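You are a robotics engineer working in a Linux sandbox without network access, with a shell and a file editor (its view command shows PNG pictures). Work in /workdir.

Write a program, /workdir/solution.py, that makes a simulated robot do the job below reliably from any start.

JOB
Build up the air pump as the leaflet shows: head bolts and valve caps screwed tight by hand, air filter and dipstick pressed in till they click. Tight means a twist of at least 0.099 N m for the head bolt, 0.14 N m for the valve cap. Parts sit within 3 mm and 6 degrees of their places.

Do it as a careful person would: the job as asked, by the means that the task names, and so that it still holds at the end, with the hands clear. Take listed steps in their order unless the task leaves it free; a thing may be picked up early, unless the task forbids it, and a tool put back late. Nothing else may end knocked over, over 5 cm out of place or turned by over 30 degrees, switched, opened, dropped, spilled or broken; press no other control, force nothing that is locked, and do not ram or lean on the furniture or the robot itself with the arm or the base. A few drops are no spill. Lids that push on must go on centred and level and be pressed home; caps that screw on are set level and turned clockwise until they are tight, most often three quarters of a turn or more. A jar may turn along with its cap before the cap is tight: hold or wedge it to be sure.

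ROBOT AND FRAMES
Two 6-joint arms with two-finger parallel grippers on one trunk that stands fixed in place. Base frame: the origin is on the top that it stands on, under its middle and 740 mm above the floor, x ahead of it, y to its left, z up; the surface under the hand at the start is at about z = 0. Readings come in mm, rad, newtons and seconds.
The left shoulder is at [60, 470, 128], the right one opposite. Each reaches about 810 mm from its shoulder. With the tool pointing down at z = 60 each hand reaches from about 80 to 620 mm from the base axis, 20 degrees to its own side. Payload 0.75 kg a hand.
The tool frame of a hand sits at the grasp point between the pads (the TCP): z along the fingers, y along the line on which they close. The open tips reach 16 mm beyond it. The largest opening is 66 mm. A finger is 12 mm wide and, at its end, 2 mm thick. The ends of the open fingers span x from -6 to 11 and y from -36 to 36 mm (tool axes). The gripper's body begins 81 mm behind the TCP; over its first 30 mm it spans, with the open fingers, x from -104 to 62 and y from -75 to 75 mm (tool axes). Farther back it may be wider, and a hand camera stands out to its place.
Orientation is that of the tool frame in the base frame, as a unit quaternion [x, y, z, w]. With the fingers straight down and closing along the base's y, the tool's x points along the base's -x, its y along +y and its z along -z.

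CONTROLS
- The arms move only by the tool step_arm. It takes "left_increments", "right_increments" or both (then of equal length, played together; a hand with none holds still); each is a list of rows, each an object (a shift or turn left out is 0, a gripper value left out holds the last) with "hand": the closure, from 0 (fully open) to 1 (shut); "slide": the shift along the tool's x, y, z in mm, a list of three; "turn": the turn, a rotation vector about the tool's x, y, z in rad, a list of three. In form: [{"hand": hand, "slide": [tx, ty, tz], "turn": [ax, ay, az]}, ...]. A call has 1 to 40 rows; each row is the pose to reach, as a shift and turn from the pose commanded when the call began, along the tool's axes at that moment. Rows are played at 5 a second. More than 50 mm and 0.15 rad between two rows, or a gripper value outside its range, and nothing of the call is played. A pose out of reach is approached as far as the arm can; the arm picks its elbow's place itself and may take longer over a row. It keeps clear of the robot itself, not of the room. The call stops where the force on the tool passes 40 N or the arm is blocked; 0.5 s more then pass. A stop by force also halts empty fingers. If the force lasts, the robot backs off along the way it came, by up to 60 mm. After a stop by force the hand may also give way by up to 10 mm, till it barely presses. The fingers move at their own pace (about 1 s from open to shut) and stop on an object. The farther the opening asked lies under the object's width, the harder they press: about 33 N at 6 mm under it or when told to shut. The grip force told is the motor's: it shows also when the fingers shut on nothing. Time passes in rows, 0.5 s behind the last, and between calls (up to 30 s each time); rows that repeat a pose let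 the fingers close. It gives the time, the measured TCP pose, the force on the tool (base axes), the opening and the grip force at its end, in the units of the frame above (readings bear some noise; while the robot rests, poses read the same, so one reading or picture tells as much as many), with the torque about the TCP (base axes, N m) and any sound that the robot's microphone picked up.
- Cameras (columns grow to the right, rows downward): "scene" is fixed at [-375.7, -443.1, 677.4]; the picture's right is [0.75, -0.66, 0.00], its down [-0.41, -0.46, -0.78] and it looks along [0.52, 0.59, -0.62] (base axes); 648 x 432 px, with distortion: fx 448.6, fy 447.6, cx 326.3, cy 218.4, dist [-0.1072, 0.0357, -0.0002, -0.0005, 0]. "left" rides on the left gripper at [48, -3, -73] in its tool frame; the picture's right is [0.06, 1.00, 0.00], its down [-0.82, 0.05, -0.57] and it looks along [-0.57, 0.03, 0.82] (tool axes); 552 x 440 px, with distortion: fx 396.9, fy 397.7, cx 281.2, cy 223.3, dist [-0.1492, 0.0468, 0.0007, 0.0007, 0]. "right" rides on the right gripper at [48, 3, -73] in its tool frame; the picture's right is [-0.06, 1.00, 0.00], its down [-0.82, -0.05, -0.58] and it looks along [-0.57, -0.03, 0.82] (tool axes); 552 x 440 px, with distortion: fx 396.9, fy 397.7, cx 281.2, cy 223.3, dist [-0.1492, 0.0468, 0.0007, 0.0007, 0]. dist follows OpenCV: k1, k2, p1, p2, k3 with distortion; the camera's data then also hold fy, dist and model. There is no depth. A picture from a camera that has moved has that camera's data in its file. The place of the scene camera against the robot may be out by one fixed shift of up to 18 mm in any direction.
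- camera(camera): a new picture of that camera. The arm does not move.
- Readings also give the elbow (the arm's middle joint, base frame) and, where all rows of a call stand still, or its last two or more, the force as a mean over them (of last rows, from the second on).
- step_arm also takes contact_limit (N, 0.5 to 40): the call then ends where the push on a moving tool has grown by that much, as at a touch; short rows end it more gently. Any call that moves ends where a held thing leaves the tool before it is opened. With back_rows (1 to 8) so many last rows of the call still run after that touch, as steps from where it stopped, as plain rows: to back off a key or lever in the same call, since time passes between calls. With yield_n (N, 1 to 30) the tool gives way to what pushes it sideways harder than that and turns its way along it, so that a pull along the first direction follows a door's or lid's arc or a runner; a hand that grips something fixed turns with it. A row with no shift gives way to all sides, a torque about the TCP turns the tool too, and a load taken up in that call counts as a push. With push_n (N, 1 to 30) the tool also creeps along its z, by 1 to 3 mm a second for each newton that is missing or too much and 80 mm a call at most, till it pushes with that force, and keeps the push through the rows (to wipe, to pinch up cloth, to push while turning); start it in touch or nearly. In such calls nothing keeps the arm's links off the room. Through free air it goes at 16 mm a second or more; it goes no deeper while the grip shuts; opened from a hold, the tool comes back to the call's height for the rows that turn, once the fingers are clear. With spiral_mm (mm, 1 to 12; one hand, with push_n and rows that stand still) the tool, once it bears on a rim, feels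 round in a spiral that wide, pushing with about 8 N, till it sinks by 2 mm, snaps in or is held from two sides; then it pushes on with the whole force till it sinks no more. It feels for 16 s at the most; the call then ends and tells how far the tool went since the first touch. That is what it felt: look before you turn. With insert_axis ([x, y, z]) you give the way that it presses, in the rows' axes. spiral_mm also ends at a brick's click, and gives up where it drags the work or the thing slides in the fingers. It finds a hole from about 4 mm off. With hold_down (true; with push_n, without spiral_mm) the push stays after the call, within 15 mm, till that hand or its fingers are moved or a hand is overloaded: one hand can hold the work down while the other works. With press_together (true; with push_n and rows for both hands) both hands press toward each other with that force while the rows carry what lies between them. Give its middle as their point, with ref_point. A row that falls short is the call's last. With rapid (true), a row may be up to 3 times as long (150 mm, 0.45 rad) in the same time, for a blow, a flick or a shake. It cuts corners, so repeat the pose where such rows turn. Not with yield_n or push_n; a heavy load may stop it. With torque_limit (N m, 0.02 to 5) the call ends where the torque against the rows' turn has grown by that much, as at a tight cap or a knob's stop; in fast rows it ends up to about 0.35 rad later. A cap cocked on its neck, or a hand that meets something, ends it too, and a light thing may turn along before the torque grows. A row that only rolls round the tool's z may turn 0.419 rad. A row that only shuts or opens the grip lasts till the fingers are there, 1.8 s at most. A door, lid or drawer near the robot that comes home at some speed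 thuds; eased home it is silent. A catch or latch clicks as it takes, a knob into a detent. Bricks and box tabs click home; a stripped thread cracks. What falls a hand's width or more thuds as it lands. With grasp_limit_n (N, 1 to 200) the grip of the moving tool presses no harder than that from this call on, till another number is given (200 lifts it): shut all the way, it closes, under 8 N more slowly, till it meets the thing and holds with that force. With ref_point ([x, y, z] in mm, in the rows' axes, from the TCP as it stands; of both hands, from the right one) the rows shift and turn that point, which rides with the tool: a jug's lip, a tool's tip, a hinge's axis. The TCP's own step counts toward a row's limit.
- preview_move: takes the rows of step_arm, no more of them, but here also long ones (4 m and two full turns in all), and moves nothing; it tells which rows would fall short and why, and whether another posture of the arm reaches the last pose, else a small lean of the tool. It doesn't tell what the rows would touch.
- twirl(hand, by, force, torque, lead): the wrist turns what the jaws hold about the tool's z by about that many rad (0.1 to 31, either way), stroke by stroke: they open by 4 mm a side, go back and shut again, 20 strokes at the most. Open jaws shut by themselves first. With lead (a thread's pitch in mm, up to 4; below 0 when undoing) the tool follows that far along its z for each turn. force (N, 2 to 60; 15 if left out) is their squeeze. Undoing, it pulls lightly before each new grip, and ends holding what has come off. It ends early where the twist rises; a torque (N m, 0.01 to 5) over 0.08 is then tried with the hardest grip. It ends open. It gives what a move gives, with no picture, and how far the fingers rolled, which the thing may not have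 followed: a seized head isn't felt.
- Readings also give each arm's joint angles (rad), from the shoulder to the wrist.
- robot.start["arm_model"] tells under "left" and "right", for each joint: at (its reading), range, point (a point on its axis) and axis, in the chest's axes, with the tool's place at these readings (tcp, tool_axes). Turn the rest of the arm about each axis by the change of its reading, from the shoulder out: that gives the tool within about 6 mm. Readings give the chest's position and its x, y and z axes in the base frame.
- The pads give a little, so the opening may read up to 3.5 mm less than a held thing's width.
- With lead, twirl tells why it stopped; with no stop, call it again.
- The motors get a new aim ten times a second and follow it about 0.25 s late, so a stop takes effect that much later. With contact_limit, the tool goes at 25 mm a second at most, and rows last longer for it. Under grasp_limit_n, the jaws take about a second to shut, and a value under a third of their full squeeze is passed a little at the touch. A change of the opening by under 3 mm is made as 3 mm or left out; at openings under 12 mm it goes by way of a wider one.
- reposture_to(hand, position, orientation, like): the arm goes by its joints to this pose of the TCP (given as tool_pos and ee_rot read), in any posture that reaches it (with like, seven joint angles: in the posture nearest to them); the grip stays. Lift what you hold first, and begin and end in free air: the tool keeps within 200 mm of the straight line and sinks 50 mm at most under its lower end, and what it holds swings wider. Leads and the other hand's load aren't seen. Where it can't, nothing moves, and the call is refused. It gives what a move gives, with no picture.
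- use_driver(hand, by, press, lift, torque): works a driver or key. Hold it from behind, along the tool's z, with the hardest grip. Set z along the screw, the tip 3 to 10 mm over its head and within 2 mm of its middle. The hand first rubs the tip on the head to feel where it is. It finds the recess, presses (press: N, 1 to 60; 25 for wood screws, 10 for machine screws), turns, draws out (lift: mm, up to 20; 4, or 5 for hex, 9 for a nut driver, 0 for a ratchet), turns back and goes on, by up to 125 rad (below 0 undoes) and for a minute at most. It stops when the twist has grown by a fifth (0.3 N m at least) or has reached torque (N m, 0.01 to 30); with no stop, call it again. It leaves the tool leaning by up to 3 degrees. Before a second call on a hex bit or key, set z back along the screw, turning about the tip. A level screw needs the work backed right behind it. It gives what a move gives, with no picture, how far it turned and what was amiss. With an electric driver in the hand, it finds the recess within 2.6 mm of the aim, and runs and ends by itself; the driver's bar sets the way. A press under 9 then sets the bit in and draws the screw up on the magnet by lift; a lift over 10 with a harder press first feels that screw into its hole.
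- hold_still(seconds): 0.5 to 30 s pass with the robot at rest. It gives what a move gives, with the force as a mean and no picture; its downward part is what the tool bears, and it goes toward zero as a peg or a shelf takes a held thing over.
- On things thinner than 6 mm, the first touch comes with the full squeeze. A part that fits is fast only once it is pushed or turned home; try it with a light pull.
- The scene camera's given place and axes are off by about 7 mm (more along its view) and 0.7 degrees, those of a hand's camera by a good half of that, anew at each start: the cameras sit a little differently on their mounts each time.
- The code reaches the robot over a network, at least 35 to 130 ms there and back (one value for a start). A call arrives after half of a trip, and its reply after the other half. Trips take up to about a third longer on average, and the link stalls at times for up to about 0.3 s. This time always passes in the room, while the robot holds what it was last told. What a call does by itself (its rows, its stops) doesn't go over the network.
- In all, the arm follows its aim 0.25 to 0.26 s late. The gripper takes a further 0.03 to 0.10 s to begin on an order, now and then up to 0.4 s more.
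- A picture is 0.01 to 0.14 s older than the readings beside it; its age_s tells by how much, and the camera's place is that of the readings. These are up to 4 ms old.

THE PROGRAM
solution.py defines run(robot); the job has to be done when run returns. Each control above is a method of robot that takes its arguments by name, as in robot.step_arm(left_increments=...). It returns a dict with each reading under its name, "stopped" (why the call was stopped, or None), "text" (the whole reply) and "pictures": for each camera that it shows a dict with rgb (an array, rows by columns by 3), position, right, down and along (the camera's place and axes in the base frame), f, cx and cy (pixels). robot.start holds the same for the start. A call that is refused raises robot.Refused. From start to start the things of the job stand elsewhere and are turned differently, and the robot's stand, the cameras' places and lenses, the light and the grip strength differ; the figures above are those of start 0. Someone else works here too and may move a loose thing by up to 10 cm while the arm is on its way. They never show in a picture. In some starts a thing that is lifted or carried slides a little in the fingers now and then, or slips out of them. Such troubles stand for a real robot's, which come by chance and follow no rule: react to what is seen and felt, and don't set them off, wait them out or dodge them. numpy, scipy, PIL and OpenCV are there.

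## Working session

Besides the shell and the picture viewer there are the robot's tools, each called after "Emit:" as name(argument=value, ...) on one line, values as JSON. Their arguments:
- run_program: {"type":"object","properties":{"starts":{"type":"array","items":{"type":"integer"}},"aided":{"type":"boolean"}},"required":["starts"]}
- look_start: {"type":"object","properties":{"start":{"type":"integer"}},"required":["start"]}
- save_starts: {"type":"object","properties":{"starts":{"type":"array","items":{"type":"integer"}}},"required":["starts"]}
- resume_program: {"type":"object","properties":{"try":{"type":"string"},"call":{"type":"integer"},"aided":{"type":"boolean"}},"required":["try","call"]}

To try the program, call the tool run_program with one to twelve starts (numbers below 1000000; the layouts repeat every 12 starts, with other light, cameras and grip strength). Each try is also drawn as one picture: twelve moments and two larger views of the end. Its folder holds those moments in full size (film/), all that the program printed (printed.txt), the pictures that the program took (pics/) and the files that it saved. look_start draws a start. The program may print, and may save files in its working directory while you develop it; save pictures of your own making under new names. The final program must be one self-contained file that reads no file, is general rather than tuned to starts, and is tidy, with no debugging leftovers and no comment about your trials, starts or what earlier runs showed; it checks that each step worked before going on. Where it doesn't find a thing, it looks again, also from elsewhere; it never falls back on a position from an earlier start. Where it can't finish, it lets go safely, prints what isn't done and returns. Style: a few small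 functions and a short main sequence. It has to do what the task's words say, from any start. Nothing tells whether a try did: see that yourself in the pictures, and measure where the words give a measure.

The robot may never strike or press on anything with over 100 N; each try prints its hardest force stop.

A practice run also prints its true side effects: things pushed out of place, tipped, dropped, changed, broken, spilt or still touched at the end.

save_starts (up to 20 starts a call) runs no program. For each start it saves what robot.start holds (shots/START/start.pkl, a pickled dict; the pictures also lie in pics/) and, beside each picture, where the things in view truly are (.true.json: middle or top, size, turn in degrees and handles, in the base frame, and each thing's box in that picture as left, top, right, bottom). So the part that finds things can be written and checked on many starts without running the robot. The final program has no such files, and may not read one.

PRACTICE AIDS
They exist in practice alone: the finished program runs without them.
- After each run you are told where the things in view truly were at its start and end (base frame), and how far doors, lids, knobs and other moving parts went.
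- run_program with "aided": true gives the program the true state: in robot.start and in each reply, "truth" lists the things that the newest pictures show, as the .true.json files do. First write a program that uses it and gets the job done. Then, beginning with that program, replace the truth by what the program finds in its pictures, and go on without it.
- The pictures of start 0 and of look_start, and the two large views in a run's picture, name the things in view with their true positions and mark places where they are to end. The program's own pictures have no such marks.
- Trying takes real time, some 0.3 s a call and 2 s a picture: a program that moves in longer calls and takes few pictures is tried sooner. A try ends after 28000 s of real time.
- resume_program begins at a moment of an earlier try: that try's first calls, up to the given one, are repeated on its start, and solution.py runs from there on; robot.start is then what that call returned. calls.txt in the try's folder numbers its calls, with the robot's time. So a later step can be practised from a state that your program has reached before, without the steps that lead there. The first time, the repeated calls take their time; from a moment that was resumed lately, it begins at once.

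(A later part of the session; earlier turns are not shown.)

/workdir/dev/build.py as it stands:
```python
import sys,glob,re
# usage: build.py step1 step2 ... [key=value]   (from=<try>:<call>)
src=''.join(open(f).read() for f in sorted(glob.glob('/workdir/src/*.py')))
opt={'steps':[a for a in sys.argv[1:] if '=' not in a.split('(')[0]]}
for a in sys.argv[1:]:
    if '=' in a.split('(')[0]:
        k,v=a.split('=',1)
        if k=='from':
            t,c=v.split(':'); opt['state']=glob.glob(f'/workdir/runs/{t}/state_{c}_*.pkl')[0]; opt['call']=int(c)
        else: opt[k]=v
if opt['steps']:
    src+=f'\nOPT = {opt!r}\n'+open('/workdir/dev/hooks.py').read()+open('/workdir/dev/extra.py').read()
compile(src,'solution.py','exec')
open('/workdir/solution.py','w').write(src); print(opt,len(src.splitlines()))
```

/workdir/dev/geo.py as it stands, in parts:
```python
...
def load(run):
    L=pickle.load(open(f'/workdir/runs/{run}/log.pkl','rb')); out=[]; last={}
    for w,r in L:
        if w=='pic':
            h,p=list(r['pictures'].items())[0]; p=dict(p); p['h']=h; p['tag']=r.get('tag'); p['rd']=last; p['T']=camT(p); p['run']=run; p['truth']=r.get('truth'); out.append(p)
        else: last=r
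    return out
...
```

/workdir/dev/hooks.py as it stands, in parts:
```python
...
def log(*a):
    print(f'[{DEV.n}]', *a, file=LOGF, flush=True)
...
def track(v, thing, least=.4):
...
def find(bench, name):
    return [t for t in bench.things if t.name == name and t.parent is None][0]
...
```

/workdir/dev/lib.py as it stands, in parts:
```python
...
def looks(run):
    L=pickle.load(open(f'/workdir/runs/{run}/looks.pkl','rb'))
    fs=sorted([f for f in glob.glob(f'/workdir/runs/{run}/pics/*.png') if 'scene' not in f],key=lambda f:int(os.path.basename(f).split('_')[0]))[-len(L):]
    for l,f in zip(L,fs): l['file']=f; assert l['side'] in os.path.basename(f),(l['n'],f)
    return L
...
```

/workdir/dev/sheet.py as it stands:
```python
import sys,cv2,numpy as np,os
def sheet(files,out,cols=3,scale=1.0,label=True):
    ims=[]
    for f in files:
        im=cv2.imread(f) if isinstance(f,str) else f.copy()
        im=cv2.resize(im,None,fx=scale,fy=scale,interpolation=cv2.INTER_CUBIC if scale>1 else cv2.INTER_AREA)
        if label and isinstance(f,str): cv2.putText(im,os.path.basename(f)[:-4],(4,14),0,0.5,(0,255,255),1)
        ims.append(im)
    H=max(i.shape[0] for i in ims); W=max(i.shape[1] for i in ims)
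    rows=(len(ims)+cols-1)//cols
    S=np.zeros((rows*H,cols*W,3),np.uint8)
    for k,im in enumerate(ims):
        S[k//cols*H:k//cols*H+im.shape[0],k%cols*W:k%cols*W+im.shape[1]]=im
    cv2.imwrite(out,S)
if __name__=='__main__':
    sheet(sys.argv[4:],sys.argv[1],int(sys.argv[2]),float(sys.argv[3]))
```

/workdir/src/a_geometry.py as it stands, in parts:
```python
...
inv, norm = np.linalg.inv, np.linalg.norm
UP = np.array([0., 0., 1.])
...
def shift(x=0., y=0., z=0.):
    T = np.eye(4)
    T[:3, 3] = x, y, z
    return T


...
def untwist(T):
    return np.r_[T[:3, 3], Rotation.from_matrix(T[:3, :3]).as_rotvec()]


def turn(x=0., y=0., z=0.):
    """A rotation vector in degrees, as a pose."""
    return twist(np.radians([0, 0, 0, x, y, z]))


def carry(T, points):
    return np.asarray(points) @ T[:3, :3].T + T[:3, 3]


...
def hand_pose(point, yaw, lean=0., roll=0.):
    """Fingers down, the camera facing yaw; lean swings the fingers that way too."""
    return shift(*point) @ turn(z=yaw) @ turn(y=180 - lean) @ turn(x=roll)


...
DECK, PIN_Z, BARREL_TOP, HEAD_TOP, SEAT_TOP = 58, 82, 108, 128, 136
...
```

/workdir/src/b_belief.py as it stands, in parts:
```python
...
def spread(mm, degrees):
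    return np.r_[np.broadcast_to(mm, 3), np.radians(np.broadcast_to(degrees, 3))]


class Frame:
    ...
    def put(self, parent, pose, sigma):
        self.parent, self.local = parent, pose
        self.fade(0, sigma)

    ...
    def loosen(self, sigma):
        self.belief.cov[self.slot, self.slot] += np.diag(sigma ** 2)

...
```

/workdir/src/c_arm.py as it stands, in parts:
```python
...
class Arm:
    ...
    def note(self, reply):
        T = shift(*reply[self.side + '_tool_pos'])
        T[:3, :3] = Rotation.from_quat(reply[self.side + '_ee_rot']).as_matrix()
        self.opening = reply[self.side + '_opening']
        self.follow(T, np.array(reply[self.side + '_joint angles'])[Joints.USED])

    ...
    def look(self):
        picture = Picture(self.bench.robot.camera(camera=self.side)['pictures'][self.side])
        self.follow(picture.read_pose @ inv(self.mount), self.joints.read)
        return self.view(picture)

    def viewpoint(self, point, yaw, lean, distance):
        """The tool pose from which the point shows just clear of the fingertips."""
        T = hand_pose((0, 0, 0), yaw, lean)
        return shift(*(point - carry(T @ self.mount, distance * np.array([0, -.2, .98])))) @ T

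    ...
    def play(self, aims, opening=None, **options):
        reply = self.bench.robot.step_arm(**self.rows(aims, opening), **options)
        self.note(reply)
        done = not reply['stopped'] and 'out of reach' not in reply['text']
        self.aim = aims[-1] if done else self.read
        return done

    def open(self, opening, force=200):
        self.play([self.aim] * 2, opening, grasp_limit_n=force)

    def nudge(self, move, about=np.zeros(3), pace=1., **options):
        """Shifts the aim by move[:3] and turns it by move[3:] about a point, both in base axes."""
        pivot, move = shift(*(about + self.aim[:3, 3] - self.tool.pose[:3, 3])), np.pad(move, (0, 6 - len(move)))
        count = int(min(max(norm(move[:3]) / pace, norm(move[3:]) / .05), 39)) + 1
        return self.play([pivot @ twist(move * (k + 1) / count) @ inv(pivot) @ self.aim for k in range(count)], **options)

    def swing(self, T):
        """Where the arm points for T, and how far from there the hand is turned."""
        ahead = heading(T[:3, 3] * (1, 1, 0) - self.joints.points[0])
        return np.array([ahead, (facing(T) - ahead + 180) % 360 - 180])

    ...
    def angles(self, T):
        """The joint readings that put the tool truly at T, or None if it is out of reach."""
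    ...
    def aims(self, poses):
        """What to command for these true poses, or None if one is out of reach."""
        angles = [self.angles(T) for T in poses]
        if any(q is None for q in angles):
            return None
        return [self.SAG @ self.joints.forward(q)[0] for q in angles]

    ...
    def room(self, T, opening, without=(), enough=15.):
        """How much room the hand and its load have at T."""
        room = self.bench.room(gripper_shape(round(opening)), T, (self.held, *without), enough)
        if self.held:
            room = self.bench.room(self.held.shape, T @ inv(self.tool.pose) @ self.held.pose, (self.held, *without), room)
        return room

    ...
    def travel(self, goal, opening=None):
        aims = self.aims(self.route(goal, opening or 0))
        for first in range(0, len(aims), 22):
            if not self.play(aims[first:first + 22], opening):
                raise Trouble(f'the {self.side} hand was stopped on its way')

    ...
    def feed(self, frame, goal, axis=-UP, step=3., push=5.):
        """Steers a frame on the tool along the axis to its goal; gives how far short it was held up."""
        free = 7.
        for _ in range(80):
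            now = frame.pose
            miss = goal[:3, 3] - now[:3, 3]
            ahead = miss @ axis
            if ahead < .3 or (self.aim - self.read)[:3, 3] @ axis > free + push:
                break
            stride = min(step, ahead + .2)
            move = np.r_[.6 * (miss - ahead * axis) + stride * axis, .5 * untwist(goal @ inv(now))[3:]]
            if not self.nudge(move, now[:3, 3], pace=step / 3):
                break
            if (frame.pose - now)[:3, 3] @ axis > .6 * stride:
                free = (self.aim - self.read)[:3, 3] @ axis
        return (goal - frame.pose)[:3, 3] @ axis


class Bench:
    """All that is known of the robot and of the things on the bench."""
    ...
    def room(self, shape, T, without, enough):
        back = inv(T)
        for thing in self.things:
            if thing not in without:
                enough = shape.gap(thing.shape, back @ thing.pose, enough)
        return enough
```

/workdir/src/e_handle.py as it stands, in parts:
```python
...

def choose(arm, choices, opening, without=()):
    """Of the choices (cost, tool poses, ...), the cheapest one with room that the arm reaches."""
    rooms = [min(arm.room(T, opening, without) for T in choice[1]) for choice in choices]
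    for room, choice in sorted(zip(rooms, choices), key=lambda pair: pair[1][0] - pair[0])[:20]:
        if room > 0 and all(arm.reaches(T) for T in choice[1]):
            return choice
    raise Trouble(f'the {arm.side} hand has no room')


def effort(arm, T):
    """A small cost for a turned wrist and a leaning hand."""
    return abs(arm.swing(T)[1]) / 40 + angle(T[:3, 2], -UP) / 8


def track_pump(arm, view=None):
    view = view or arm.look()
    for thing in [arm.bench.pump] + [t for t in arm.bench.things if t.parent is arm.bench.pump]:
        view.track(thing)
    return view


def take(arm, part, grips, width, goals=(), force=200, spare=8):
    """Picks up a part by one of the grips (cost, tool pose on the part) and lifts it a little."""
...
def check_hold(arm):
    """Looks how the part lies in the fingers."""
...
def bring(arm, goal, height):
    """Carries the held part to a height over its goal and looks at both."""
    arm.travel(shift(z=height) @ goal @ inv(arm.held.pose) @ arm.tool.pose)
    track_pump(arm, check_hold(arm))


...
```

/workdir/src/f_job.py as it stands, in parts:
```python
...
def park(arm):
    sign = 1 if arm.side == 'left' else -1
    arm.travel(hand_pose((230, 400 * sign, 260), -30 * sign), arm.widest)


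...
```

```bash
cd /workdir; cut -c1-150 runs/013_start0/log.txt | awk -F'[][]' '($2>=133 && $2<=207)' | grep -v "track crank" | awk 'NR<8 || NR>14'
```

```text
[133]   track piston pin 0.52 moved [ 0.13 -0.18 -0.05] at [-129.30 -151.29   20.80] r[-90.09  -0.13   0.16]
[134] r 2 tcp [-129.59 -169.16   30.63] z [-0.16 28.71] yaw 90.5 lag [-1.86 -1.91 -3.04] F [-1.10  1.10  1.20] w 8.6 33.0
[135] r 7 piston pin [-129.09 -157.75   40.28] z [-0.26 57.28] yaw -179.8 lag [-2.86  4.29  7.06] F [ 0.50 -0.40 -3.80] w 8.4 33.5
[136]   track piston pin 0.65 moved [1.12 1.23 1.23] at [-12.19  -1.13  16.98] r[ 48.65 -44.10 -77.65]
[138] r 9 piston pin [ -1.27 -73.53  86.11] z [ 0.01 57.30] yaw -62.5 lag [ 1.23  2.80 -1.02] F [-1.90 -4.10 -0.60] w 8.4 33.5
[139]   track piston pin 0.59 moved [-0.03 -0.14  0.05] at [-12.10  -1.09  16.87] r[ 48.70 -44.15 -77.56]
[139]   track piston 0.59 moved [-0.01  0.03 -0.05] at [-0.58 -0.28 65.17] r[ 0.19 -0.02  0.61]
[147] r 4 piston pin [  0.47 -50.65  81.63] z [-0.05 57.30] yaw -95.8 lag [-1.42  3.75 -0.98] F [-0.80 -4.00  0.10] w 8.4 32.9
[148] r 4 piston pin [ -0.32 -47.12  82.04] z [-0.06 57.30] yaw 111.3 lag [-1.00  3.24 -1.16] F [-1.00 -4.00 -0.60] w 8.4 32.5
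[149] r 4 piston pin [  0.39 -44.52  81.99] z [-0.04 57.30] yaw 98.9 lag [-1.54  3.64 -1.11] F [-0.70 -4.10 -0.60] w 8.4 32.8
[150] r 3 piston pin [  0.20 -41.73  81.69] z [ 0.11 57.30] yaw 97.5 lag [-1.61  3.56 -0.80] F [-1.30 -4.50 -1.10] w 8.4 33.0
[151]   track piston pin 0.57 moved [-0.05  0.07  0.13] at [-12.23  -1.05  16.79] r[ 49.00 -44.55 -77.49]
[151]   track piston 0.58 moved [-0.01  0.01 -0.02] at [-0.58 -0.27 65.18] r[ 0.22 -0.01  0.62]
[152] r 4 piston pin [  0.22 -40.06  82.42] z [ 0.03 57.30] yaw 33.3 lag [-1.80  3.48 -0.97] F [-1.70 -4.70 -0.90] w 8.4 32.5
[153] r 4 piston pin [ -0.80 -38.61  82.47] z [-0.30 57.30] yaw -66.5 lag [-1.15  3.50 -1.35] F [-0.90 -3.50 -1.50] w 8.4 33.2
[154] r 4 piston pin [ -0.49 -37.42  81.23] z [-0.28 57.30] yaw -94.0 lag [-1.01  3.81 -0.42] F [-0.40 -3.70 -1.00] w 8.4 32.9
[155] r 4 piston pin [ -0.24 -35.31  82.58] z [-0.31 57.30] yaw -63.9 lag [-1.05  3.21 -1.26] F [ 0.10 -4.70  0.70] w 8.4 32.8
[156] r 4 piston pin [  0.28 -34.55  81.36] z [ 0.32 57.30] yaw -171.0 lag [-1.35  3.91 -0.50] F [-0.60 -4.10 -1.10] w 8.4 32.8
[157] r 4 piston pin [ -0.20 -32.74  82.06] z [ 0.34 57.30] yaw -56.4 lag [-0.97  3.60 -0.74] F [-0.90 -4.10 -0.20] w 8.4 32.7
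[158] r 4 piston pin [ -2.00 -31.40  81.73] z [-0.37 57.30] yaw 40.5 lag [ 0.81  3.80 -0.36] F [-1.50 -5.10  0.10] w 8.4 33.0
[159] r 4 piston pin [ -0.48 -28.88  82.83] z [-0.38 57.30] yaw 19.2 lag [ 0.43  2.82 -1.18] F [-1.50 -3.40 -0.70] w 8.4 33.3
[160] r 4 piston pin [ -0.09 -27.71  82.89] z [ 0.02 57.30] yaw 92.2 lag [ 0.24  3.14 -1.82] F [-1.60 -4.70 -1.10] w 8.4 33.5
[161] r 4 piston pin [  0.91 -26.15  82.50] z [ 0.17 57.30] yaw 143.3 lag [-0.74  3.04 -2.05] F [-2.20 -5.20  1.00] w 8.4 33.1
[162] r 4 piston pin [  0.99 -24.75  82.61] z [ 0.16 57.30] yaw 142.1 lag [-1.37  3.13 -2.49] F [-1.20 -5.10  0.30] w 8.4 32.8
[163] r 4 piston pin [  0.63 -22.75  82.50] z [ 0.15 57.30] yaw -54.5 lag [-1.55  2.61 -2.68] F [ 0.00 -2.60  0.90] w 8.4 33.0
[164] r 4 piston pin [  0.64 -22.33  81.85] z [ 0.06 57.30] yaw -17.1 lag [-1.90  3.72 -2.27] F [-0.30 -3.80  0.60] w 8.4 33.7
[165] r 4 piston pin [  0.74 -20.94  81.74] z [ 0.09 57.30] yaw -49.3 lag [-2.37  3.83 -2.05] F [-0.60 -4.80  0.20] w 8.4 33.1
[166] r 4 piston pin [  0.42 -19.04  81.82] z [ 0.25 57.30] yaw 57.5 lag [-2.49  3.44 -1.96] F [-1.10 -4.90  0.00] w 8.4 33.1
[167] r 4 piston pin [  0.26 -17.99  81.96] z [ 0.08 57.30] yaw -135.5 lag [-2.71  3.84 -2.14] F [-0.30 -5.60 -0.20] w 8.4 33.1
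[168] r 4 piston pin [  0.65 -16.69  81.70] z [-0.05 57.30] yaw -115.1 lag [-3.24  4.02 -1.86] F [-1.10 -4.50  0.40] w 8.4 33.2
[169] r 4 piston pin [  0.77 -14.95  81.80] z [-0.05 57.30] yaw -93.1 lag [-3.72  3.81 -1.71] F [ 0.30 -4.10  0.20] w 8.4 33.3
[170] r 4 piston pin [  0.77 -14.45  81.80] z [-0.06 57.30] yaw -93.1 lag [-4.19  4.81 -1.59] F [-0.40 -4.50  1.20] w 8.4 32.5
[171] r 4 piston pin [  0.77 -12.24  81.79] z [-0.14 57.30] yaw -18.8 lag [-4.66  4.11 -1.37] F [-0.30 -4.80 -0.60] w 8.4 32.8
[172] r 4 piston pin [  0.39 -10.18  81.95] z [ 0.50 57.30] yaw 117.9 lag [-4.74  3.52 -1.51] F [-0.10 -5.80 -1.50] w 8.4 33.4
[172] short -0.32254148492879764
[173]   track piston pin 0.49 moved [ 0.00  0.22 -0.18] at [-12.33  -1.07  17.05] r[ 49.26 -44.79 -77.40]
[173]   track piston 0.15 moved [0.00 0.00 0.00] at [-0.58 -0.27 65.18] r[ 0.22 -0.01  0.64]
[174] r 2 tcp [  0.79 -28.99  90.65] z [-0.73 27.85] yaw 93.5 lag [-4.84  3.42 -1.51] F [-0.20 -1.10 -1.20] w 20.3 0.1
[175] r 4 tcp [ -4.30 -55.16  83.73] z [-0.99 27.17] yaw 94.1 lag [ 0.44 -0.28  5.19] F [ 1.80  4.70 -1.10] w 20.3 0.0
[176]   track piston 0.54 moved [ 0.22 -0.10  0.08] at [-0.56 -0.27 65.19] r[0.22 0.02 0.59]
[176]   track piston pin 0.61 moved [-0.30  0.25  0.61] at [  0.25 -10.80  81.86] r[-90.21   0.79  -0.62]
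[176] === checkpoint fit_pin 61s cpu 4
[176] === step push_pin
[178] r 6 tcp [ -0.41 -66.21  90.44] z [-0.01 40.21] yaw 90.3 lag [ 0.21 -0.84  3.09] F [ 2.10  4.90 -0.80] w 20.3 0.1
[179]   track piston 0.57 moved [ 0.27 -0.08 -0.04] at [-0.53 -0.26 65.16] r[0.24 0.01 0.53]
[179]   track piston pin 0.49 moved [-0.03 -0.08  0.06] at [  0.23 -10.89  81.91] r[-90.15   0.89  -0.72]
[180] r 2 tcp [ -0.02 -67.19  90.12] z [ 0.25 40.35] yaw 90.1 lag [-0.09 -0.14  3.29] F [ 1.60  3.90 -1.40] w 0.0 1.8
[181] r 4 tcp [ -0.21 -66.28  91.07] z [ 0.16 40.61] yaw 90.2 lag [0.20 0.86 2.45] F [-0.20  2.80 -0.80] w 0.0 2.0
[182] r 4 tcp [ -0.33 -66.36  91.15] z [ 0.07 40.41] yaw 90.1 lag [0.31 3.06 2.05] F [-1.10 -2.30 -1.40] w 0.0 2.1
[183] r 4 tcp [  0.28 -63.89  93.39] z [ 0.18 40.65] yaw 90.1 lag [-0.12  2.56 -0.60] F [-1.20 -4.50  0.50] w 0.0 1.3
[184] r 5 tcp [  0.92 -62.38  92.39] z [-0.04 40.62] yaw 89.9 lag [-0.91  3.06 -1.40] F [-0.70 -3.50  0.00] w 0.0 1.4
[185] r 4 tcp [  0.20 -61.47  91.29] z [ 0.11 40.55] yaw 89.6 lag [-0.78  4.15 -1.50] F [-1.40 -3.60  1.50] w 0.0 1.5
[186] r 4 tcp [  0.05 -58.57  90.68] z [-0.11 40.62] yaw 90.0 lag [-0.72  3.25 -1.43] F [-1.30 -3.30 -0.70] w 0.0 1.9
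[187] r 4 tcp [  0.00 -56.73  90.33] z [-0.02 40.55] yaw 89.9 lag [-0.77  3.45 -1.21] F [-1.30 -4.10  1.20] w 0.0 2.3
[188] r 4 tcp [  0.15 -54.45  89.82] z [-0.12 40.62] yaw 90.0 lag [-0.89  3.15 -0.67] F [-1.10 -3.90  0.30] w 0.0 1.7
[189] r 4 tcp [  0.48 -53.30  90.28] z [-0.04 40.57] yaw 89.9 lag [-1.40  4.05 -0.72] F [-0.80 -4.20  0.90] w 0.0 1.9
[190] r 4 tcp [ -1.14 -50.94  90.61] z [ 0.13 40.35] yaw 90.0 lag [-0.30  3.85 -0.85] F [-1.00 -3.50  0.50] w 0.0 1.7
[191] r 4 tcp [  0.16 -48.65  90.44] z [ 0.15 40.37] yaw 89.9 lag [-0.93  3.56 -0.79] F [-1.40 -4.70  0.40] w 0.0 1.4
[192] r 4 tcp [ -1.22 -46.16  89.90] z [-0.26 40.52] yaw 90.2 lag [ 0.45  3.05 -0.31] F [-1.00 -3.70 -0.30] w 0.0 2.2
[193] r 4 tcp [  0.05 -44.77  90.44] z [-0.10 40.55] yaw 90.1 lag [-0.13  3.66 -0.52] F [-0.90 -3.80  1.70] w 0.0 1.6
[194] r 4 tcp [  0.50 -42.75  90.89] z [ 0.03 40.56] yaw 90.0 lag [-0.67  3.66 -0.95] F [-0.90 -3.40  0.50] w 0.0 2.1
[195] r 4 tcp [  1.10 -40.64  91.22] z [-0.05 40.62] yaw 90.1 lag [-1.58  3.56 -1.55] F [-1.70 -4.40  0.60] w 0.0 1.2
[196] r 4 tcp [  0.58 -38.82  91.04] z [-0.06 40.62] yaw 90.1 lag [-1.76  3.75 -1.84] F [-1.00 -3.80 -1.00] w 0.0 2.2
[197] r 4 tcp [ -0.01 -37.20  88.83] z [-0.06 40.52] yaw 90.1 lag [-1.52  4.15 -0.03] F [-0.90 -4.40  1.40] w 0.0 1.9
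[198] r 4 tcp [  0.21 -34.37  90.92] z [ 0.06 40.64] yaw 90.0 lag [-1.82  3.35 -1.10] F [-1.20 -3.90  0.10] w 0.0 1.9
[199] r 4 tcp [ -0.18 -32.57  90.93] z [-0.02 40.69] yaw 90.1 lag [-1.56  3.55 -1.41] F [-0.90 -3.70  0.20] w 0.0 1.9
[200] r 4 tcp [ -0.08 -30.92  90.33] z [-0.11 40.37] yaw 89.9 lag [-1.76  4.05 -1.03] F [-1.40 -3.90  0.10] w 0.0 1.3
[201] r 4 tcp [  0.29 -28.62  91.17] z [-0.02 40.45] yaw 89.8 lag [-2.12  3.75 -1.79] F [-1.00 -4.20  0.70] w 0.0 2.3
[202] r 3 tcp [ -0.64 -27.08  89.98] z [-0.08 40.37] yaw 90.4 lag [-1.40  3.83 -1.06] F [-1.10 -3.90  1.10] w 0.0 1.6
[202] short -0.152452355403947
[204] r 10 tcp [ -3.44 -52.68  83.99] z [-0.32 39.91] yaw 90.7 lag [ 1.92 -0.77  4.44] F [ 0.80  4.30 -1.50] w 0.0 2.0
[206] r 9 tcp [ -8.55 -38.45 123.70] z [10.32 26.81] yaw 69.6 lag [-1.89  3.61 -0.98] F [-0.40 -4.70 -0.10] w 65.5 0.0
[207]   track piston 0.63 moved [ 0.11 -0.14  0.12] at [-0.48 -0.29 65.19] r[0.24 0.00 0.47]
[207] === checkpoint push_pin 85s cpu 4
[207] === step stack(bench,'barrel',DECK,46,(0,90,180,270))
```

```bash
cd /workdir; grep -E "short|track (barrel|head)" runs/013_start0/log.txt | cut -c1-150; ls runs/013_start0/ov; python dev/sheet.py v/s.png 4 0.36 $(ls runs/013_start0/ov/*.jpg | tail -n +6 | head -16)
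```

```text
[172] short -0.32254148492879764
[202] short -0.152452355403947
[214]   track barrel 0.89 moved [0.14 0.52 0.06] at [-129.54  221.25    0.05] r[ 0.01  0.02 13.50]
[217]   track barrel 0.85 moved [-0.06  0.14 -0.17] at [-129.60  221.29    0.05] r[ 0.01  0.02 13.50]
[229]   track barrel 0.77 moved [ 0.26 -0.13  0.09] at [-129.51  221.16    0.07] r[ 0.02  0.02 13.51]
[232]   track barrel 0.76 moved [0.05 0.14 0.13] at [ 3.13  0.04 45.08] r[-127.03 -127.32   -0.05]
[235]   track barrel 0.71 moved [-0.01  0.07  0.01] at [ 3.20  0.03 45.07] r[-126.95 -127.29    0.03]
[238]   track barrel 0.71 moved [-0.01  0.01  0.02] at [ 3.21  0.01 45.05] r[-126.92 -127.30    0.02]
[263] short 3.2925090585916905
[264]   track barrel 0.70 moved [-0.01  0.24  0.02] at [ 3.45  0.00 45.03] r[-126.72 -127.08    0.48]
[267]   track barrel 0.82 moved [-0.10  0.34 -0.07] at [-0.35 -0.35 58.12] r[ 0.04 -0.17  0.04]
[276]   track head 0.83 moved [ 0.05  0.28 -0.10] at [ -5.88 176.57   0.01] r[ 0.00  0.02 -7.80]
[279]   track head 0.76 moved [ 0.05  0.14 -0.16] at [ -5.85 176.65  -0.00] r[ 0.00  0.02 -7.83]
[292]   track head 0.68 moved [ 0.19 -0.35  0.46] at [ -5.76 176.44   0.02] r[ 0.00  0.01 -7.82]
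[295]   track head 0.65 moved [ 0.17  0.15 -0.09] at [ 2.89  0.14 17.63] r[126.65 126.72   1.00]
[299]   track head 0.62 moved [-0.02 -0.04 -0.06] at [ 2.85  0.12 17.68] r[126.51 126.60   1.31]
[302]   track head 0.64 moved [-0.01  0.01  0.00] at [ 2.86  0.11 17.68] r[126.56 126.64   1.25]
[315] short 2.856782122295172
[316]   track head 0.67 moved [0.01 0.02 0.09] at [ 2.88  0.12 17.59] r[126.72 126.83   0.91]
[319]   track head 0.78 moved [-0.07  0.05 -0.35] at [ -0.36  -0.69 107.91] r[-0.13 -0.14 -0.00]
0109.jpg
0112.jpg
0117.jpg
0120.jpg
0133.jpg
0136.jpg
0139.jpg
0151.jpg
0173.jpg
0176.jpg
0179.jpg
0207.jpg
0214.jpg
0217.jpg
0229.jpg
0232.jpg
0235.jpg
0238.jpg
0264.jpg
0267.jpg
0276.jpg
0279.jpg
0292.jpg
0295.jpg
0299.jpg
0302.jpg
0316.jpg
0319.jpg
```

View /workdir/v/s.png

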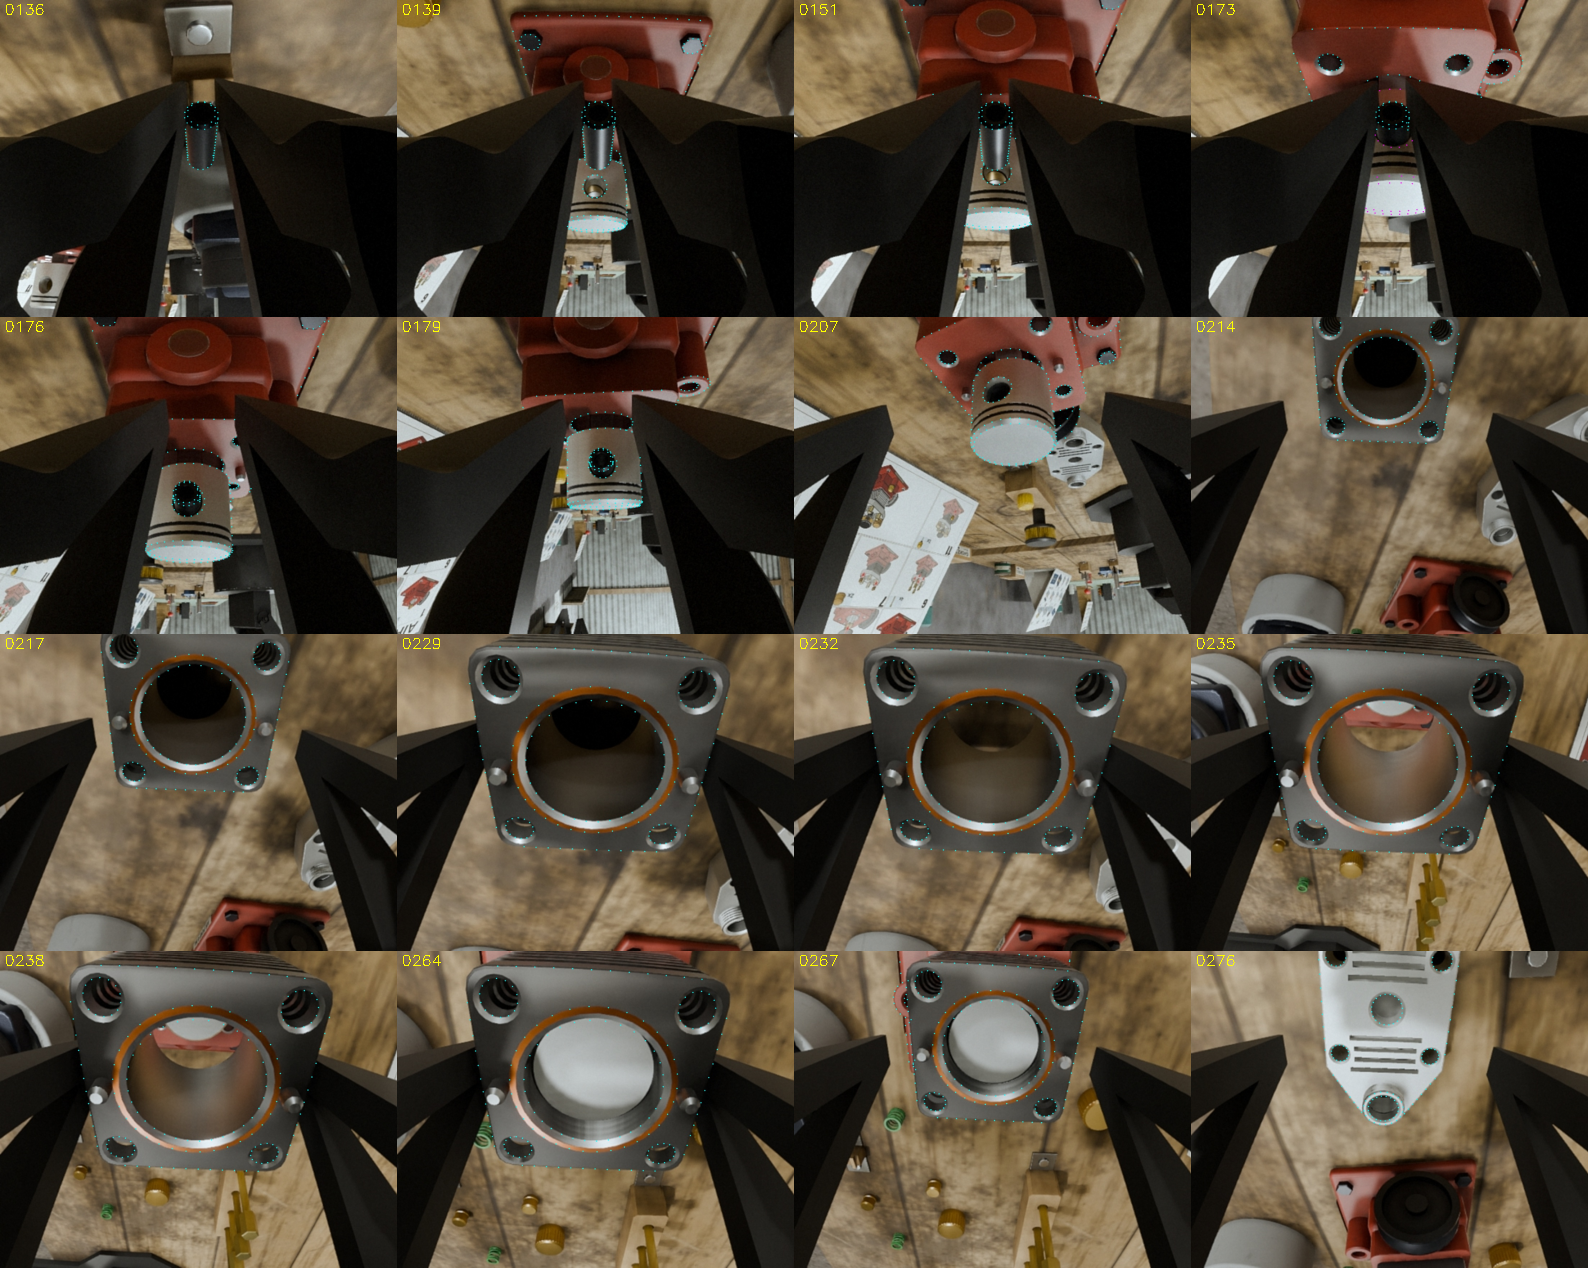

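```bash
cd /workdir; python - <<'E'
s=open('src/c_arm.py').read()
s=s.replace('''            move = np.r_[.6 * (miss - ahead * axis) + stride * axis, .5 * untwist(goal @ inv(now))[3:]]
''','''            aside = miss - ahead * axis
            aside -= aside.clip(-.25, .25)
            move = np.r_[.6 * aside + stride * axis, .4 * untwist(goal @ inv(now))[3:]]
''')
s=s.replace('''    def swing(self, T):''','''    def twirl(self, **options):
        reply = self.bench.robot.twirl(hand=self.side, **options)
        self.note(reply)
        self.aim = self.read
        return reply

    def swing(self, T):''')
open('src/c_arm.py','w').write(s)
E
cat > dev/extra.py <<'E'
def spun(arm, goal):
    """The goal of a round part, spun so that the hand has the most room."""
    hold = inv(arm.held.pose) @ arm.tool.pose
    return choose(arm, [(effort(arm, goal @ turn(z=a) @ hold), [shift(z=25) @ goal @ turn(z=a) @ hold], goal @ turn(z=a)) for a in range(0, 360, 20)], arm.opening + 12, [t for t in arm.bench.things if t.parent is arm.bench.pump and t.name in ('head', 'barrel')] + [arm.bench.pump])[2]
def try_bolt(bench):
    arm, bolt, pump = bench.right, bench.find('head bolt'), bench.pump
    park(bench.left)
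    head = next(t for t in bench.things if t.name == 'head')
    for yaw in (60, 110):
        arm.travel(arm.viewpoint(carry(pump.pose, (0, 0, HEAD_TOP)), yaw, -10, 170), arm.widest); track_pump(arm)
    take(arm, bolt, [(0, hand_pose((0, 0, 103), yaw)) for yaw in range(0, 360, 60)], 13, spare=6)
    arm.nudge(50 * UP, pace=4)
    check_hold(arm)
    goal = spun(arm, head.pose @ shift(22, 22, 20))
    bring(arm, goal, 25)
    arm.feed(bolt, shift(z=6) @ goal)
    track_pump(arm, check_hold(arm))
    log('short', arm.feed(bolt, shift(z=-83.5) @ goal, step=4))
    track_pump(arm, check_hold(arm))
    bolt.put(pump, inv(pump.pose) @ bolt.pose, spread(1, 1)); arm.held = None
    for k in range(6):
        arm.twirl(by=6.283, lead=1.5, torque=.15, force=20)
        arm.play([arm.aim])
        bolt.loosen(spread((.1, .1, 2), (.1, .1, 20)))
        arm.look().track(bolt); log([o for o in DEV.newtruth if o['name'] == 'head bolt' and o['centre'][2] > 70])
E
python dev/build.py try_bolt from=013_start0:319
```

```text
{'steps': ['try_bolt'], 'state': '/workdir/runs/013_start0/state_319_stack.pkl', 'call': 319} 1058
```

Emit:
resume_program(try="013_start0", call=319, aided=true)

```text
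start 0: the program ran to its end; ended at 413 s after 2 calls; force stops 0; side effects: none; picture: runs/014_start0/film.png
truly, at the start (base frame, mm): piston middle [0.0, 104.0, 17.0], turned -96.0 degrees; piston pin middle [25.0, -100.0, 21.0], turned 1.0 degrees; cylinder barrel middle [24.0, 270.0, 28.0], turned -77.0 degrees; cylinder head middle [148.0, 226.0, 14.0], turned -98.0 degrees; brass valve middle [27.0, -173.0, 7.0], turned -67.0 degrees; valve spring middle [75.0, -56.0, 8.0], turned -68.0 degrees; brass valve middle [103.0, -141.0, 7.0], turned -115.0 degrees; valve spring middle [48.0, -248.0, 8.0], turned -115.0 degrees; head bolt middle [210.0, -131.0, 57.0], turned -90.0 degrees; head bolt middle [210.0, -167.0, 57.0], turned -90.0 degrees; head bolt middle [210.0, -203.0, 57.0], turned -90.0 degrees; head bolt middle [210.0, -239.0, 57.0], turned -90.0 degrees; valve cap middle [244.0, -33.0, 11.0], turned -55.0 degrees; valve cap middle [120.0, -198.0, 11.0], turned -68.0 degrees; air filter middle [220.0, 336.0, 50.0], turned -90.0 degrees; dipstick middle [220.0, 274.0, 26.0], turned -90.0 degrees
truly, at the end (base frame, mm): cylinder barrel middle [155.0, 50.0, 86.0], turned -90.0 degrees; cylinder head middle [155.0, 49.0, 122.0], turned -90.0 degrees; brass valve middle [27.0, -173.0, 7.0], turned -67.0 degrees; valve spring middle [75.0, -56.0, 8.0], turned -68.0 degrees; brass valve middle [103.0, -141.0, 7.0], turned -115.0 degrees; valve spring middle [48.0, -248.0, 8.0], turned -115.0 degrees; head bolt middle [210.0, -131.0, 57.0], turned -90.0 degrees; head bolt middle [210.0, -167.0, 57.0], turned -90.0 degrees; head bolt middle [210.0, -203.0, 57.0], turned -90.0 degrees; head bolt middle [210.0, -239.0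, 57.0], turned -90.0 degrees; valve cap middle [244.0, -33.0, 11.0], turned -55.0 degrees; valve cap middle [120.0, -198.0, 11.0], turned -68.0 degrees; air filter middle [220.0, 336.0, 50.0], turned -90.0 degrees; dipstick middle [220.0, 274.0, 26.0], turned -90.0 degrees; silicone spray can middle [543.0, 495.0, 100.0], turned -84.0 degrees; leaflet middle [430.0, 133.0, 133.0], turned -85.0 degrees
le "solution.py", line 695, in travel
    aims = self.aims(self.route(goal, opening or 0))
                     ~~~~~~~~~~^^^^^^^^^^^^^^^^^^^^
  File "solution.py", line 691, in route
    raise Trouble(f'the {self.side} hand finds no clear way')
<run_path>.Trouble: the right hand finds no clear way
```

```bash
cd /workdir; python - <<'E'
s=open('src/e_handle.py').read()
s=s.replace('''def track_pump(''','''def look_at(arm, point, distance, yaw=None, lean=-10):
    """Looks at a point from as near the given side as the arm can."""
    yaw = arm.swing(shift(*point))[0] if yaw is None else yaw
    choices = [(abs(a) / 6 + abs(b) / 3, [arm.viewpoint(point, yaw + a, lean + b, distance)])
               for a in range(-160, 181, 20) for b in (-15, 0, 15)]
    arm.travel(choose(arm, choices, arm.widest, least=8)[1][0], arm.widest)
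    return arm.look()


def track_pump(''')
s=s.replace("def choose(arm, choices, opening, without=()):","def choose(arm, choices, opening, without=(), least=0):")
s=s.replace('''    rooms = [min(''','''    choices = [choice for choice in choices if arm.aims(choice[1])]
    rooms = [min(''')
s=s.replace("if room > 0 and all","if room > least and all")
open('src/e_handle.py','w').write(s)
s=open('dev/extra.py').read()
s=s.replace("arm.travel(arm.viewpoint(carry(pump.pose, (0, 0, HEAD_TOP)), yaw, -10, 170), arm.widest); track_pump(arm)","track_pump(arm, look_at(arm, carry(pump.pose, (0, 0, HEAD_TOP)), 160, yaw, 0))")
open('dev/extra.py','w').write(s)
E
python dev/build.py try_bolt from=013_start0:319
```

```text
{'steps': ['try_bolt'], 'state': '/workdir/runs/013_start0/state_319_stack.pkl', 'call': 319} 1068
```

Emit:
resume_program(try="013_start0", call=319, aided=true)

```text
start 0: the program ran to its end; ended at 450 s after 34 calls; force stops 0; side effects: ac bolt0 is still touched; picture: runs/015_start0/film.png
truly, at the start (base frame, mm): piston middle [0.0, 104.0, 17.0], turned -96.0 degrees; piston pin middle [25.0, -100.0, 21.0], turned 1.0 degrees; cylinder barrel middle [24.0, 270.0, 28.0], turned -77.0 degrees; cylinder head middle [148.0, 226.0, 14.0], turned -98.0 degrees; brass valve middle [27.0, -173.0, 7.0], turned -67.0 degrees; valve spring middle [75.0, -56.0, 8.0], turned -68.0 degrees; brass valve middle [103.0, -141.0, 7.0], turned -115.0 degrees; valve spring middle [48.0, -248.0, 8.0], turned -115.0 degrees; head bolt middle [210.0, -131.0, 57.0], turned -90.0 degrees; head bolt middle [210.0, -167.0, 57.0], turned -90.0 degrees; head bolt middle [210.0, -203.0, 57.0], turned -90.0 degrees; head bolt middle [210.0,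 -239.0, 57.0], turned -90.0 degrees; valve cap middle [244.0, -33.0, 11.0], turned -55.0 degrees; valve cap middle [120.0, -198.0, 11.0], turned -68.0 degrees; air filter middle [220.0, 336.0, 50.0], turned -90.0 degrees; dipstick middle [220.0, 274.0, 26.0], turned -90.0 degrees
truly, at the end (base frame, mm): cylinder barrel middle [155.0, 50.0, 86.0], turned -90.0 degrees; cylinder head middle [155.0, 49.0, 122.0], turned -90.0 degrees; brass valve middle [27.0, -173.0, 7.0], turned -67.0 degrees; valve spring middle [75.0, -56.0, 8.0], turned -68.0 degrees; brass valve middle [103.0, -141.0, 7.0], turned -115.0 degrees; valve spring middle [48.0, -248.0, 8.0], turned -115.0 degrees; head bolt middle [209.0, -132.0, 93.0], turned -89.0 degrees; head bolt middle [210.0, -167.0, 57.0], turned -90.0 degrees; head bolt middle [210.0, -203.0, 57.0], turned -90.0 degrees; head bolt middle [210.0, -239.0, 57.0], turned -90.0 degrees; valve cap middle [244.0, -33.0, 11.0], turned -55.0 degrees; valve cap middle [120.0, -198.0, 11.0], turned -68.0 degrees; air filter middle [220.0, 336.0, 50.0], turned -90.0 degrees; dipstick middle [220.0, 274.0, 26.0], turned -90.0 degrees; crankcase middle [147.0, 50.0, 46.0], turned -90.0 degrees; leaflet middle [430.0, 133.0, 133.0], turned -85.0 degrees
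^^^^^^^^^^^^^^^^^^^^^^^^^^^^^^^^^^^^^^^^^^^^^^^^^^^^^^^^^^^^^^^^^^^^^^^^^^^^^^^^^^^^^^^^^^^^^^^^^^^^^^^^^^^^^^^^^^^^^^^^^^^^^^^^^^^^^^^^^^^^^^^^^^^^^^^^^^^^
  File "solution.py", line 753, in choose
    raise Trouble(f'the {arm.side} hand has no room')
<run_path>.Trouble: the right hand has no room
```

```bash
cd /workdir; cut -c1-170 runs/015_start0/log.txt | grep -v "r 4 tcp" | head -40; python dev/sheet.py v/s.png 3 0.48 $(ls runs/015_start0/ov/*.jpg | tail -6)
```

```text
[319] === step try_bolt
[321] l 18 tcp [ 76.25 350.03 259.29] z [-0.44  0.17] yaw -30.2 lag [ 0.64 -0.09  3.72] F [-0.20  0.10 -2.50] w 65.9 0.2
[324] r 22 tcp [ -8.66 -14.33 205.74] z [0.29 0.26] yaw 59.4 lag [-1.19  1.10 -1.11] F [-1.80 -8.40 -3.30] w 65.5 0.1
[325]   track crankcase 0.73 moved [-0.28  0.33  0.05] at [154.63  49.72  -0.00] r[-0.01 -0.02  0.23]
[325]   track barrel 0.98 moved [-0.02 -0.01 -0.02] at [-0.33 -0.36 58.11] r[ 0.04 -0.31  0.06]
[325]   track head 0.79 moved [-0.19  0.08  0.14] at [ -0.52  -0.62 107.98] r[-0.10 -0.29  0.04]
[328] r 13 tcp [  2.75 -17.22 205.82] z [ 0.65 -0.06] yaw 109.4 lag [ 1.06  1.12 -1.28] F [-2.40 -7.10 -2.30] w 65.5 0.1
[329]   track crankcase 0.64 moved [ 0.21 -0.25  0.04] at [154.69  49.72  -0.00] r[-0.00 -0.02  0.25]
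[329]   track head 0.85 moved [ 0.17 -0.14 -0.08] at [ -0.49  -0.64 107.94] r[-0.09 -0.20  0.07]
[333] r 13 tcp [  54.05 -179.92  162.73] z [ 0.04 -0.42] yaw 60.1 lag [ 0.54 -1.04  3.18] F [2.90 5.00 0.00] w 65.5 0.1
[334]   track head bolt 0.75 moved [0.69 0.33 0.27] at [  55.03 -180.53    5.17] r[-0.00  0.01  0.88]
[336] r 3 tcp [  54.39 -180.59  141.68] z [0.45 0.76] yaw 60.9 lag [ 0.59  0.01 -5.47] F [0.30 0.70 1.60] w 65.5 0.0
[337]   track head bolt 0.81 moved [ 0.44 -0.26 -0.10] at [  55.24 -180.64    5.06] r[-0.01  0.00  0.54]
[338] r 2 tcp [  54.98 -180.69  140.87] z [0.52 0.85] yaw 60.8 lag [-0.11  0.21 -4.67] F [0.10 0.30 1.00] w 25.6 0.0
[349] r 3 tcp [  55.47 -180.11  108.28] z [0.16 0.16] yaw 60.1 lag [-2.01 -0.85 -5.09] F [0.20 0.00 1.50] w 25.6 0.0
[350]   track head bolt 0.75 moved [-0.12 -0.07 -0.48] at [  55.12 -180.61    4.72] r[-0.01 -0.00  0.36]
[351] r 2 tcp [  55.55 -180.56  106.87] z [ 0.14 -0.07] yaw 60.4 lag [-2.01 -0.35 -3.59] F [-0.50 -0.70  2.70] w 12.0 33.5
[352] r 13 head bolt [  51.77 -186.42   42.99] z [0.70 1.66] yaw 0.7 lag [0.09 2.15 8.01] F [-0.10  0.50 -3.10] w 12.0 32.8
[353]   track head bolt 0.64 moved [ 2.25  4.72 -0.30] at [ -4.95   0.47 102.26] r[-88.81 154.30  -2.32]
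[353] Traceback (most recent call last):
  File "solution.py", line 1039, in run
    eval(step + ('(bench)' if '(' not in step else ''))
    ~~~~^^^^^^^^^^^^^^^^^^^^^^^^^^^^^^^^^^^^^^^^^^^^^^^
  File "<string>", line 1, in <module>
  File "solution.py", line 1057, in try_bolt
    goal = spun(arm, head.pose @ shift(22, 22, 20))
  File "solution.py", line 1047, in spun
    return choose(arm, [(effort(arm, goal @ turn(z=a) @ hold), [shift(z=25) @ goal @ turn(z=a) @ hold], goal @ turn(z=a)) for a in range(0, 360, 20)], arm.opening + 12, [
           ~~~~~~^^^^^^^^^^^^^^^^^^^^^^^^^^^^^^^^^^^^^^^^^^^^^^^^^^^^^^^^^^^^^^^^^^^^^^^^^^^^^^^^^^^^^^^^^^^^^^^^^^^^^^^^^^^^^^^^^^^^^^^^^^^^^^^^^^^^^^^^^^^^^^^^^^^^^^^^^
  File "solution.py", line 753, in choose
    raise Trouble(f'the {arm.side} hand has no room')
<run_path>.Trouble: the right hand has no room
```

View /workdir/v/s.png

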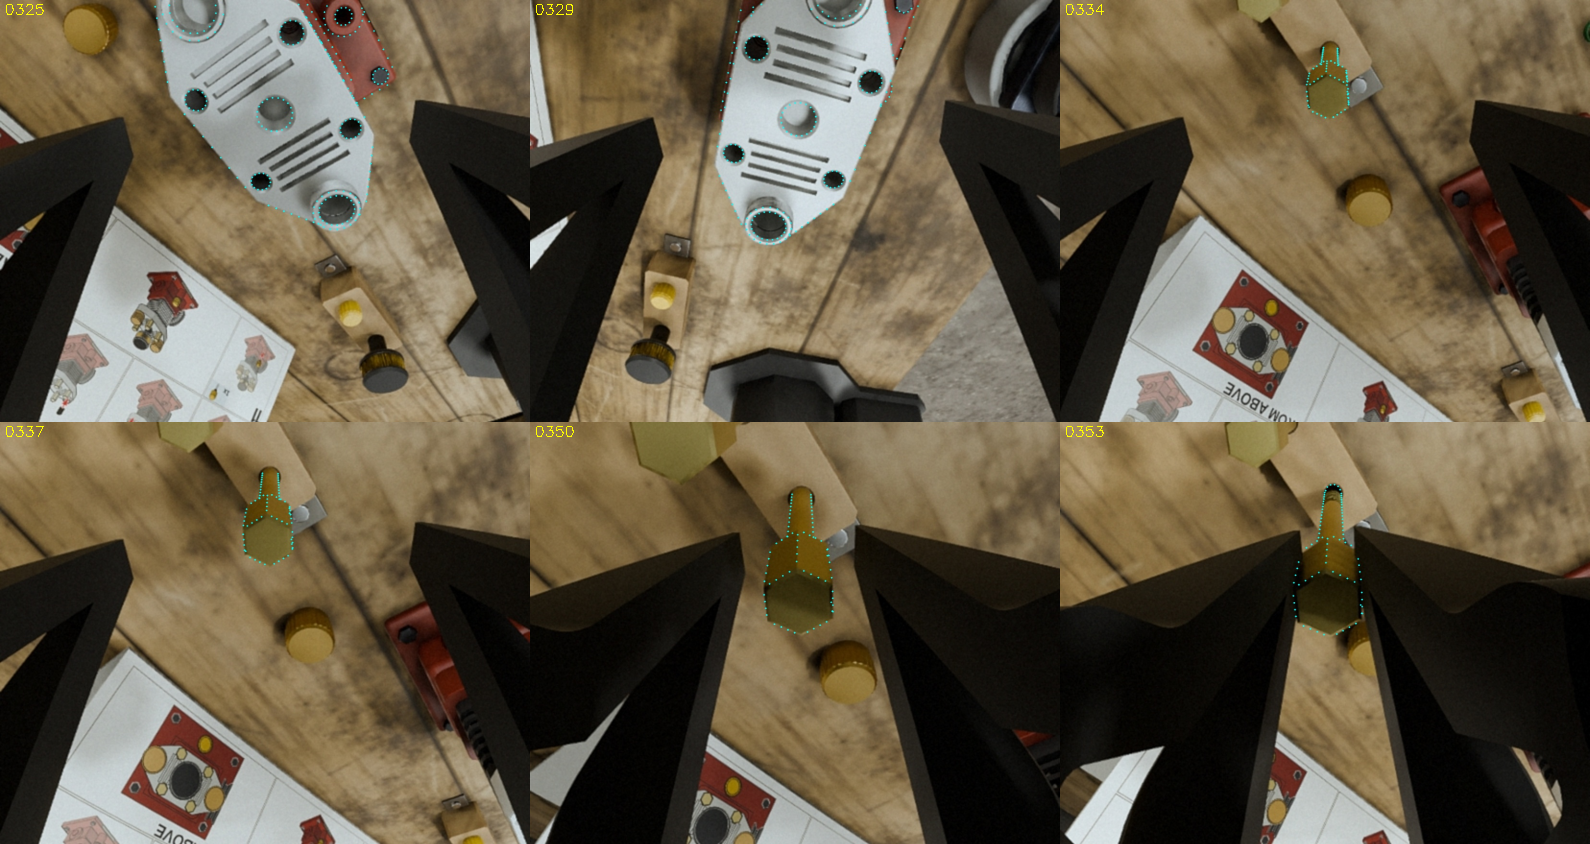

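```bash
cd /workdir; python - <<'E'
exec(open('/workdir/dev/lib.py').read())
for s in (0,5,11):
    class R: start=pickle.load(open(f'/workdir/shots/{s}/start.pkl','rb'))
    b=Bench(R); print(s,b.right.joints.points[1],b.left.joints.points[1],R.start['chest position'])
class R: start=pickle.load(open(f'/workdir/shots/0/start.pkl','rb'))
b=Bench(R)
for a,pts in((b.right,[(177,72),(133,72),(177,28),(155,98),(155,50)]),(b.left,[(177,28),(155,2),(177,-72),(155,-98),(155,-50)])):
    for p in pts:
        yaw=a.swing(shift(*p))[0]
        print(a.side,p,[(lean,max([z for z in range(100,330,2) if a.angles(hand_pose((*p,z),yaw,lean)) is not None],default=0)) for lean in(0,5,10,15,20,30)])
E
```

```text
0 [  59.9 -469.9  127.9] [ 60.  470.  128.2] [-0.0, 0.1, 127.9]
5 [  60.  -469.9  128. ] [ 59.7 470.1 128.1] [0.1, 0.3, 128.0]
11 [  60.2 -470.1  127.8] [ 60.1 470.  128. ] [0.1, -0.1, 128.1]
right (177, 72) [(0, 172), (5, 208), (10, 242), (15, 272), (20, 300), (30, 328)]
right (133, 72) [(0, 188), (5, 222), (10, 254), (15, 284), (20, 310), (30, 328)]
right (177, 28) [(0, 252), (5, 278), (10, 304), (15, 328), (20, 328), (30, 328)]
right (155, 98) [(0, 116), (5, 162), (10, 202), (15, 238), (20, 270), (30, 328)]
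right (155, 50) [(0, 224), (5, 254), (10, 282), (15, 308), (20, 328), (30, 328)]
left (177, 28) [(0, 314), (5, 328), (10, 328), (15, 328), (20, 328), (30, 328)]
left (155, 2) [(0, 294), (5, 320), (10, 328), (15, 328), (20, 328), (30, 328)]
left (177, -72) [(0, 172), (5, 208), (10, 242), (15, 272), (20, 300), (30, 328)]
left (155, -98) [(0, 116), (5, 162), (10, 202), (15, 238), (20, 270), (30, 328)]
left (155, -50) [(0, 224), (5, 254), (10, 282), (15, 308), (20, 328), (30, 328)]
```

```bash
cd /workdir; python - <<'E'
exec(open('/workdir/dev/lib.py').read())
L=looks('015_start0'); l=L[-1]; im=cv2.imread(l['file']); o=cv2.imread('runs/015_start0/ov/0353.jpg')
a=cv2.resize(im[40:150,235:335],None,fx=6,fy=6,interpolation=cv2.INTER_CUBIC); b=cv2.resize(o[80:300,470:670],None,fx=3,fy=3,interpolation=cv2.INTER_CUBIC)
sheet([a,b],'v/s.png',2)
E
```

```text
(no output)
```

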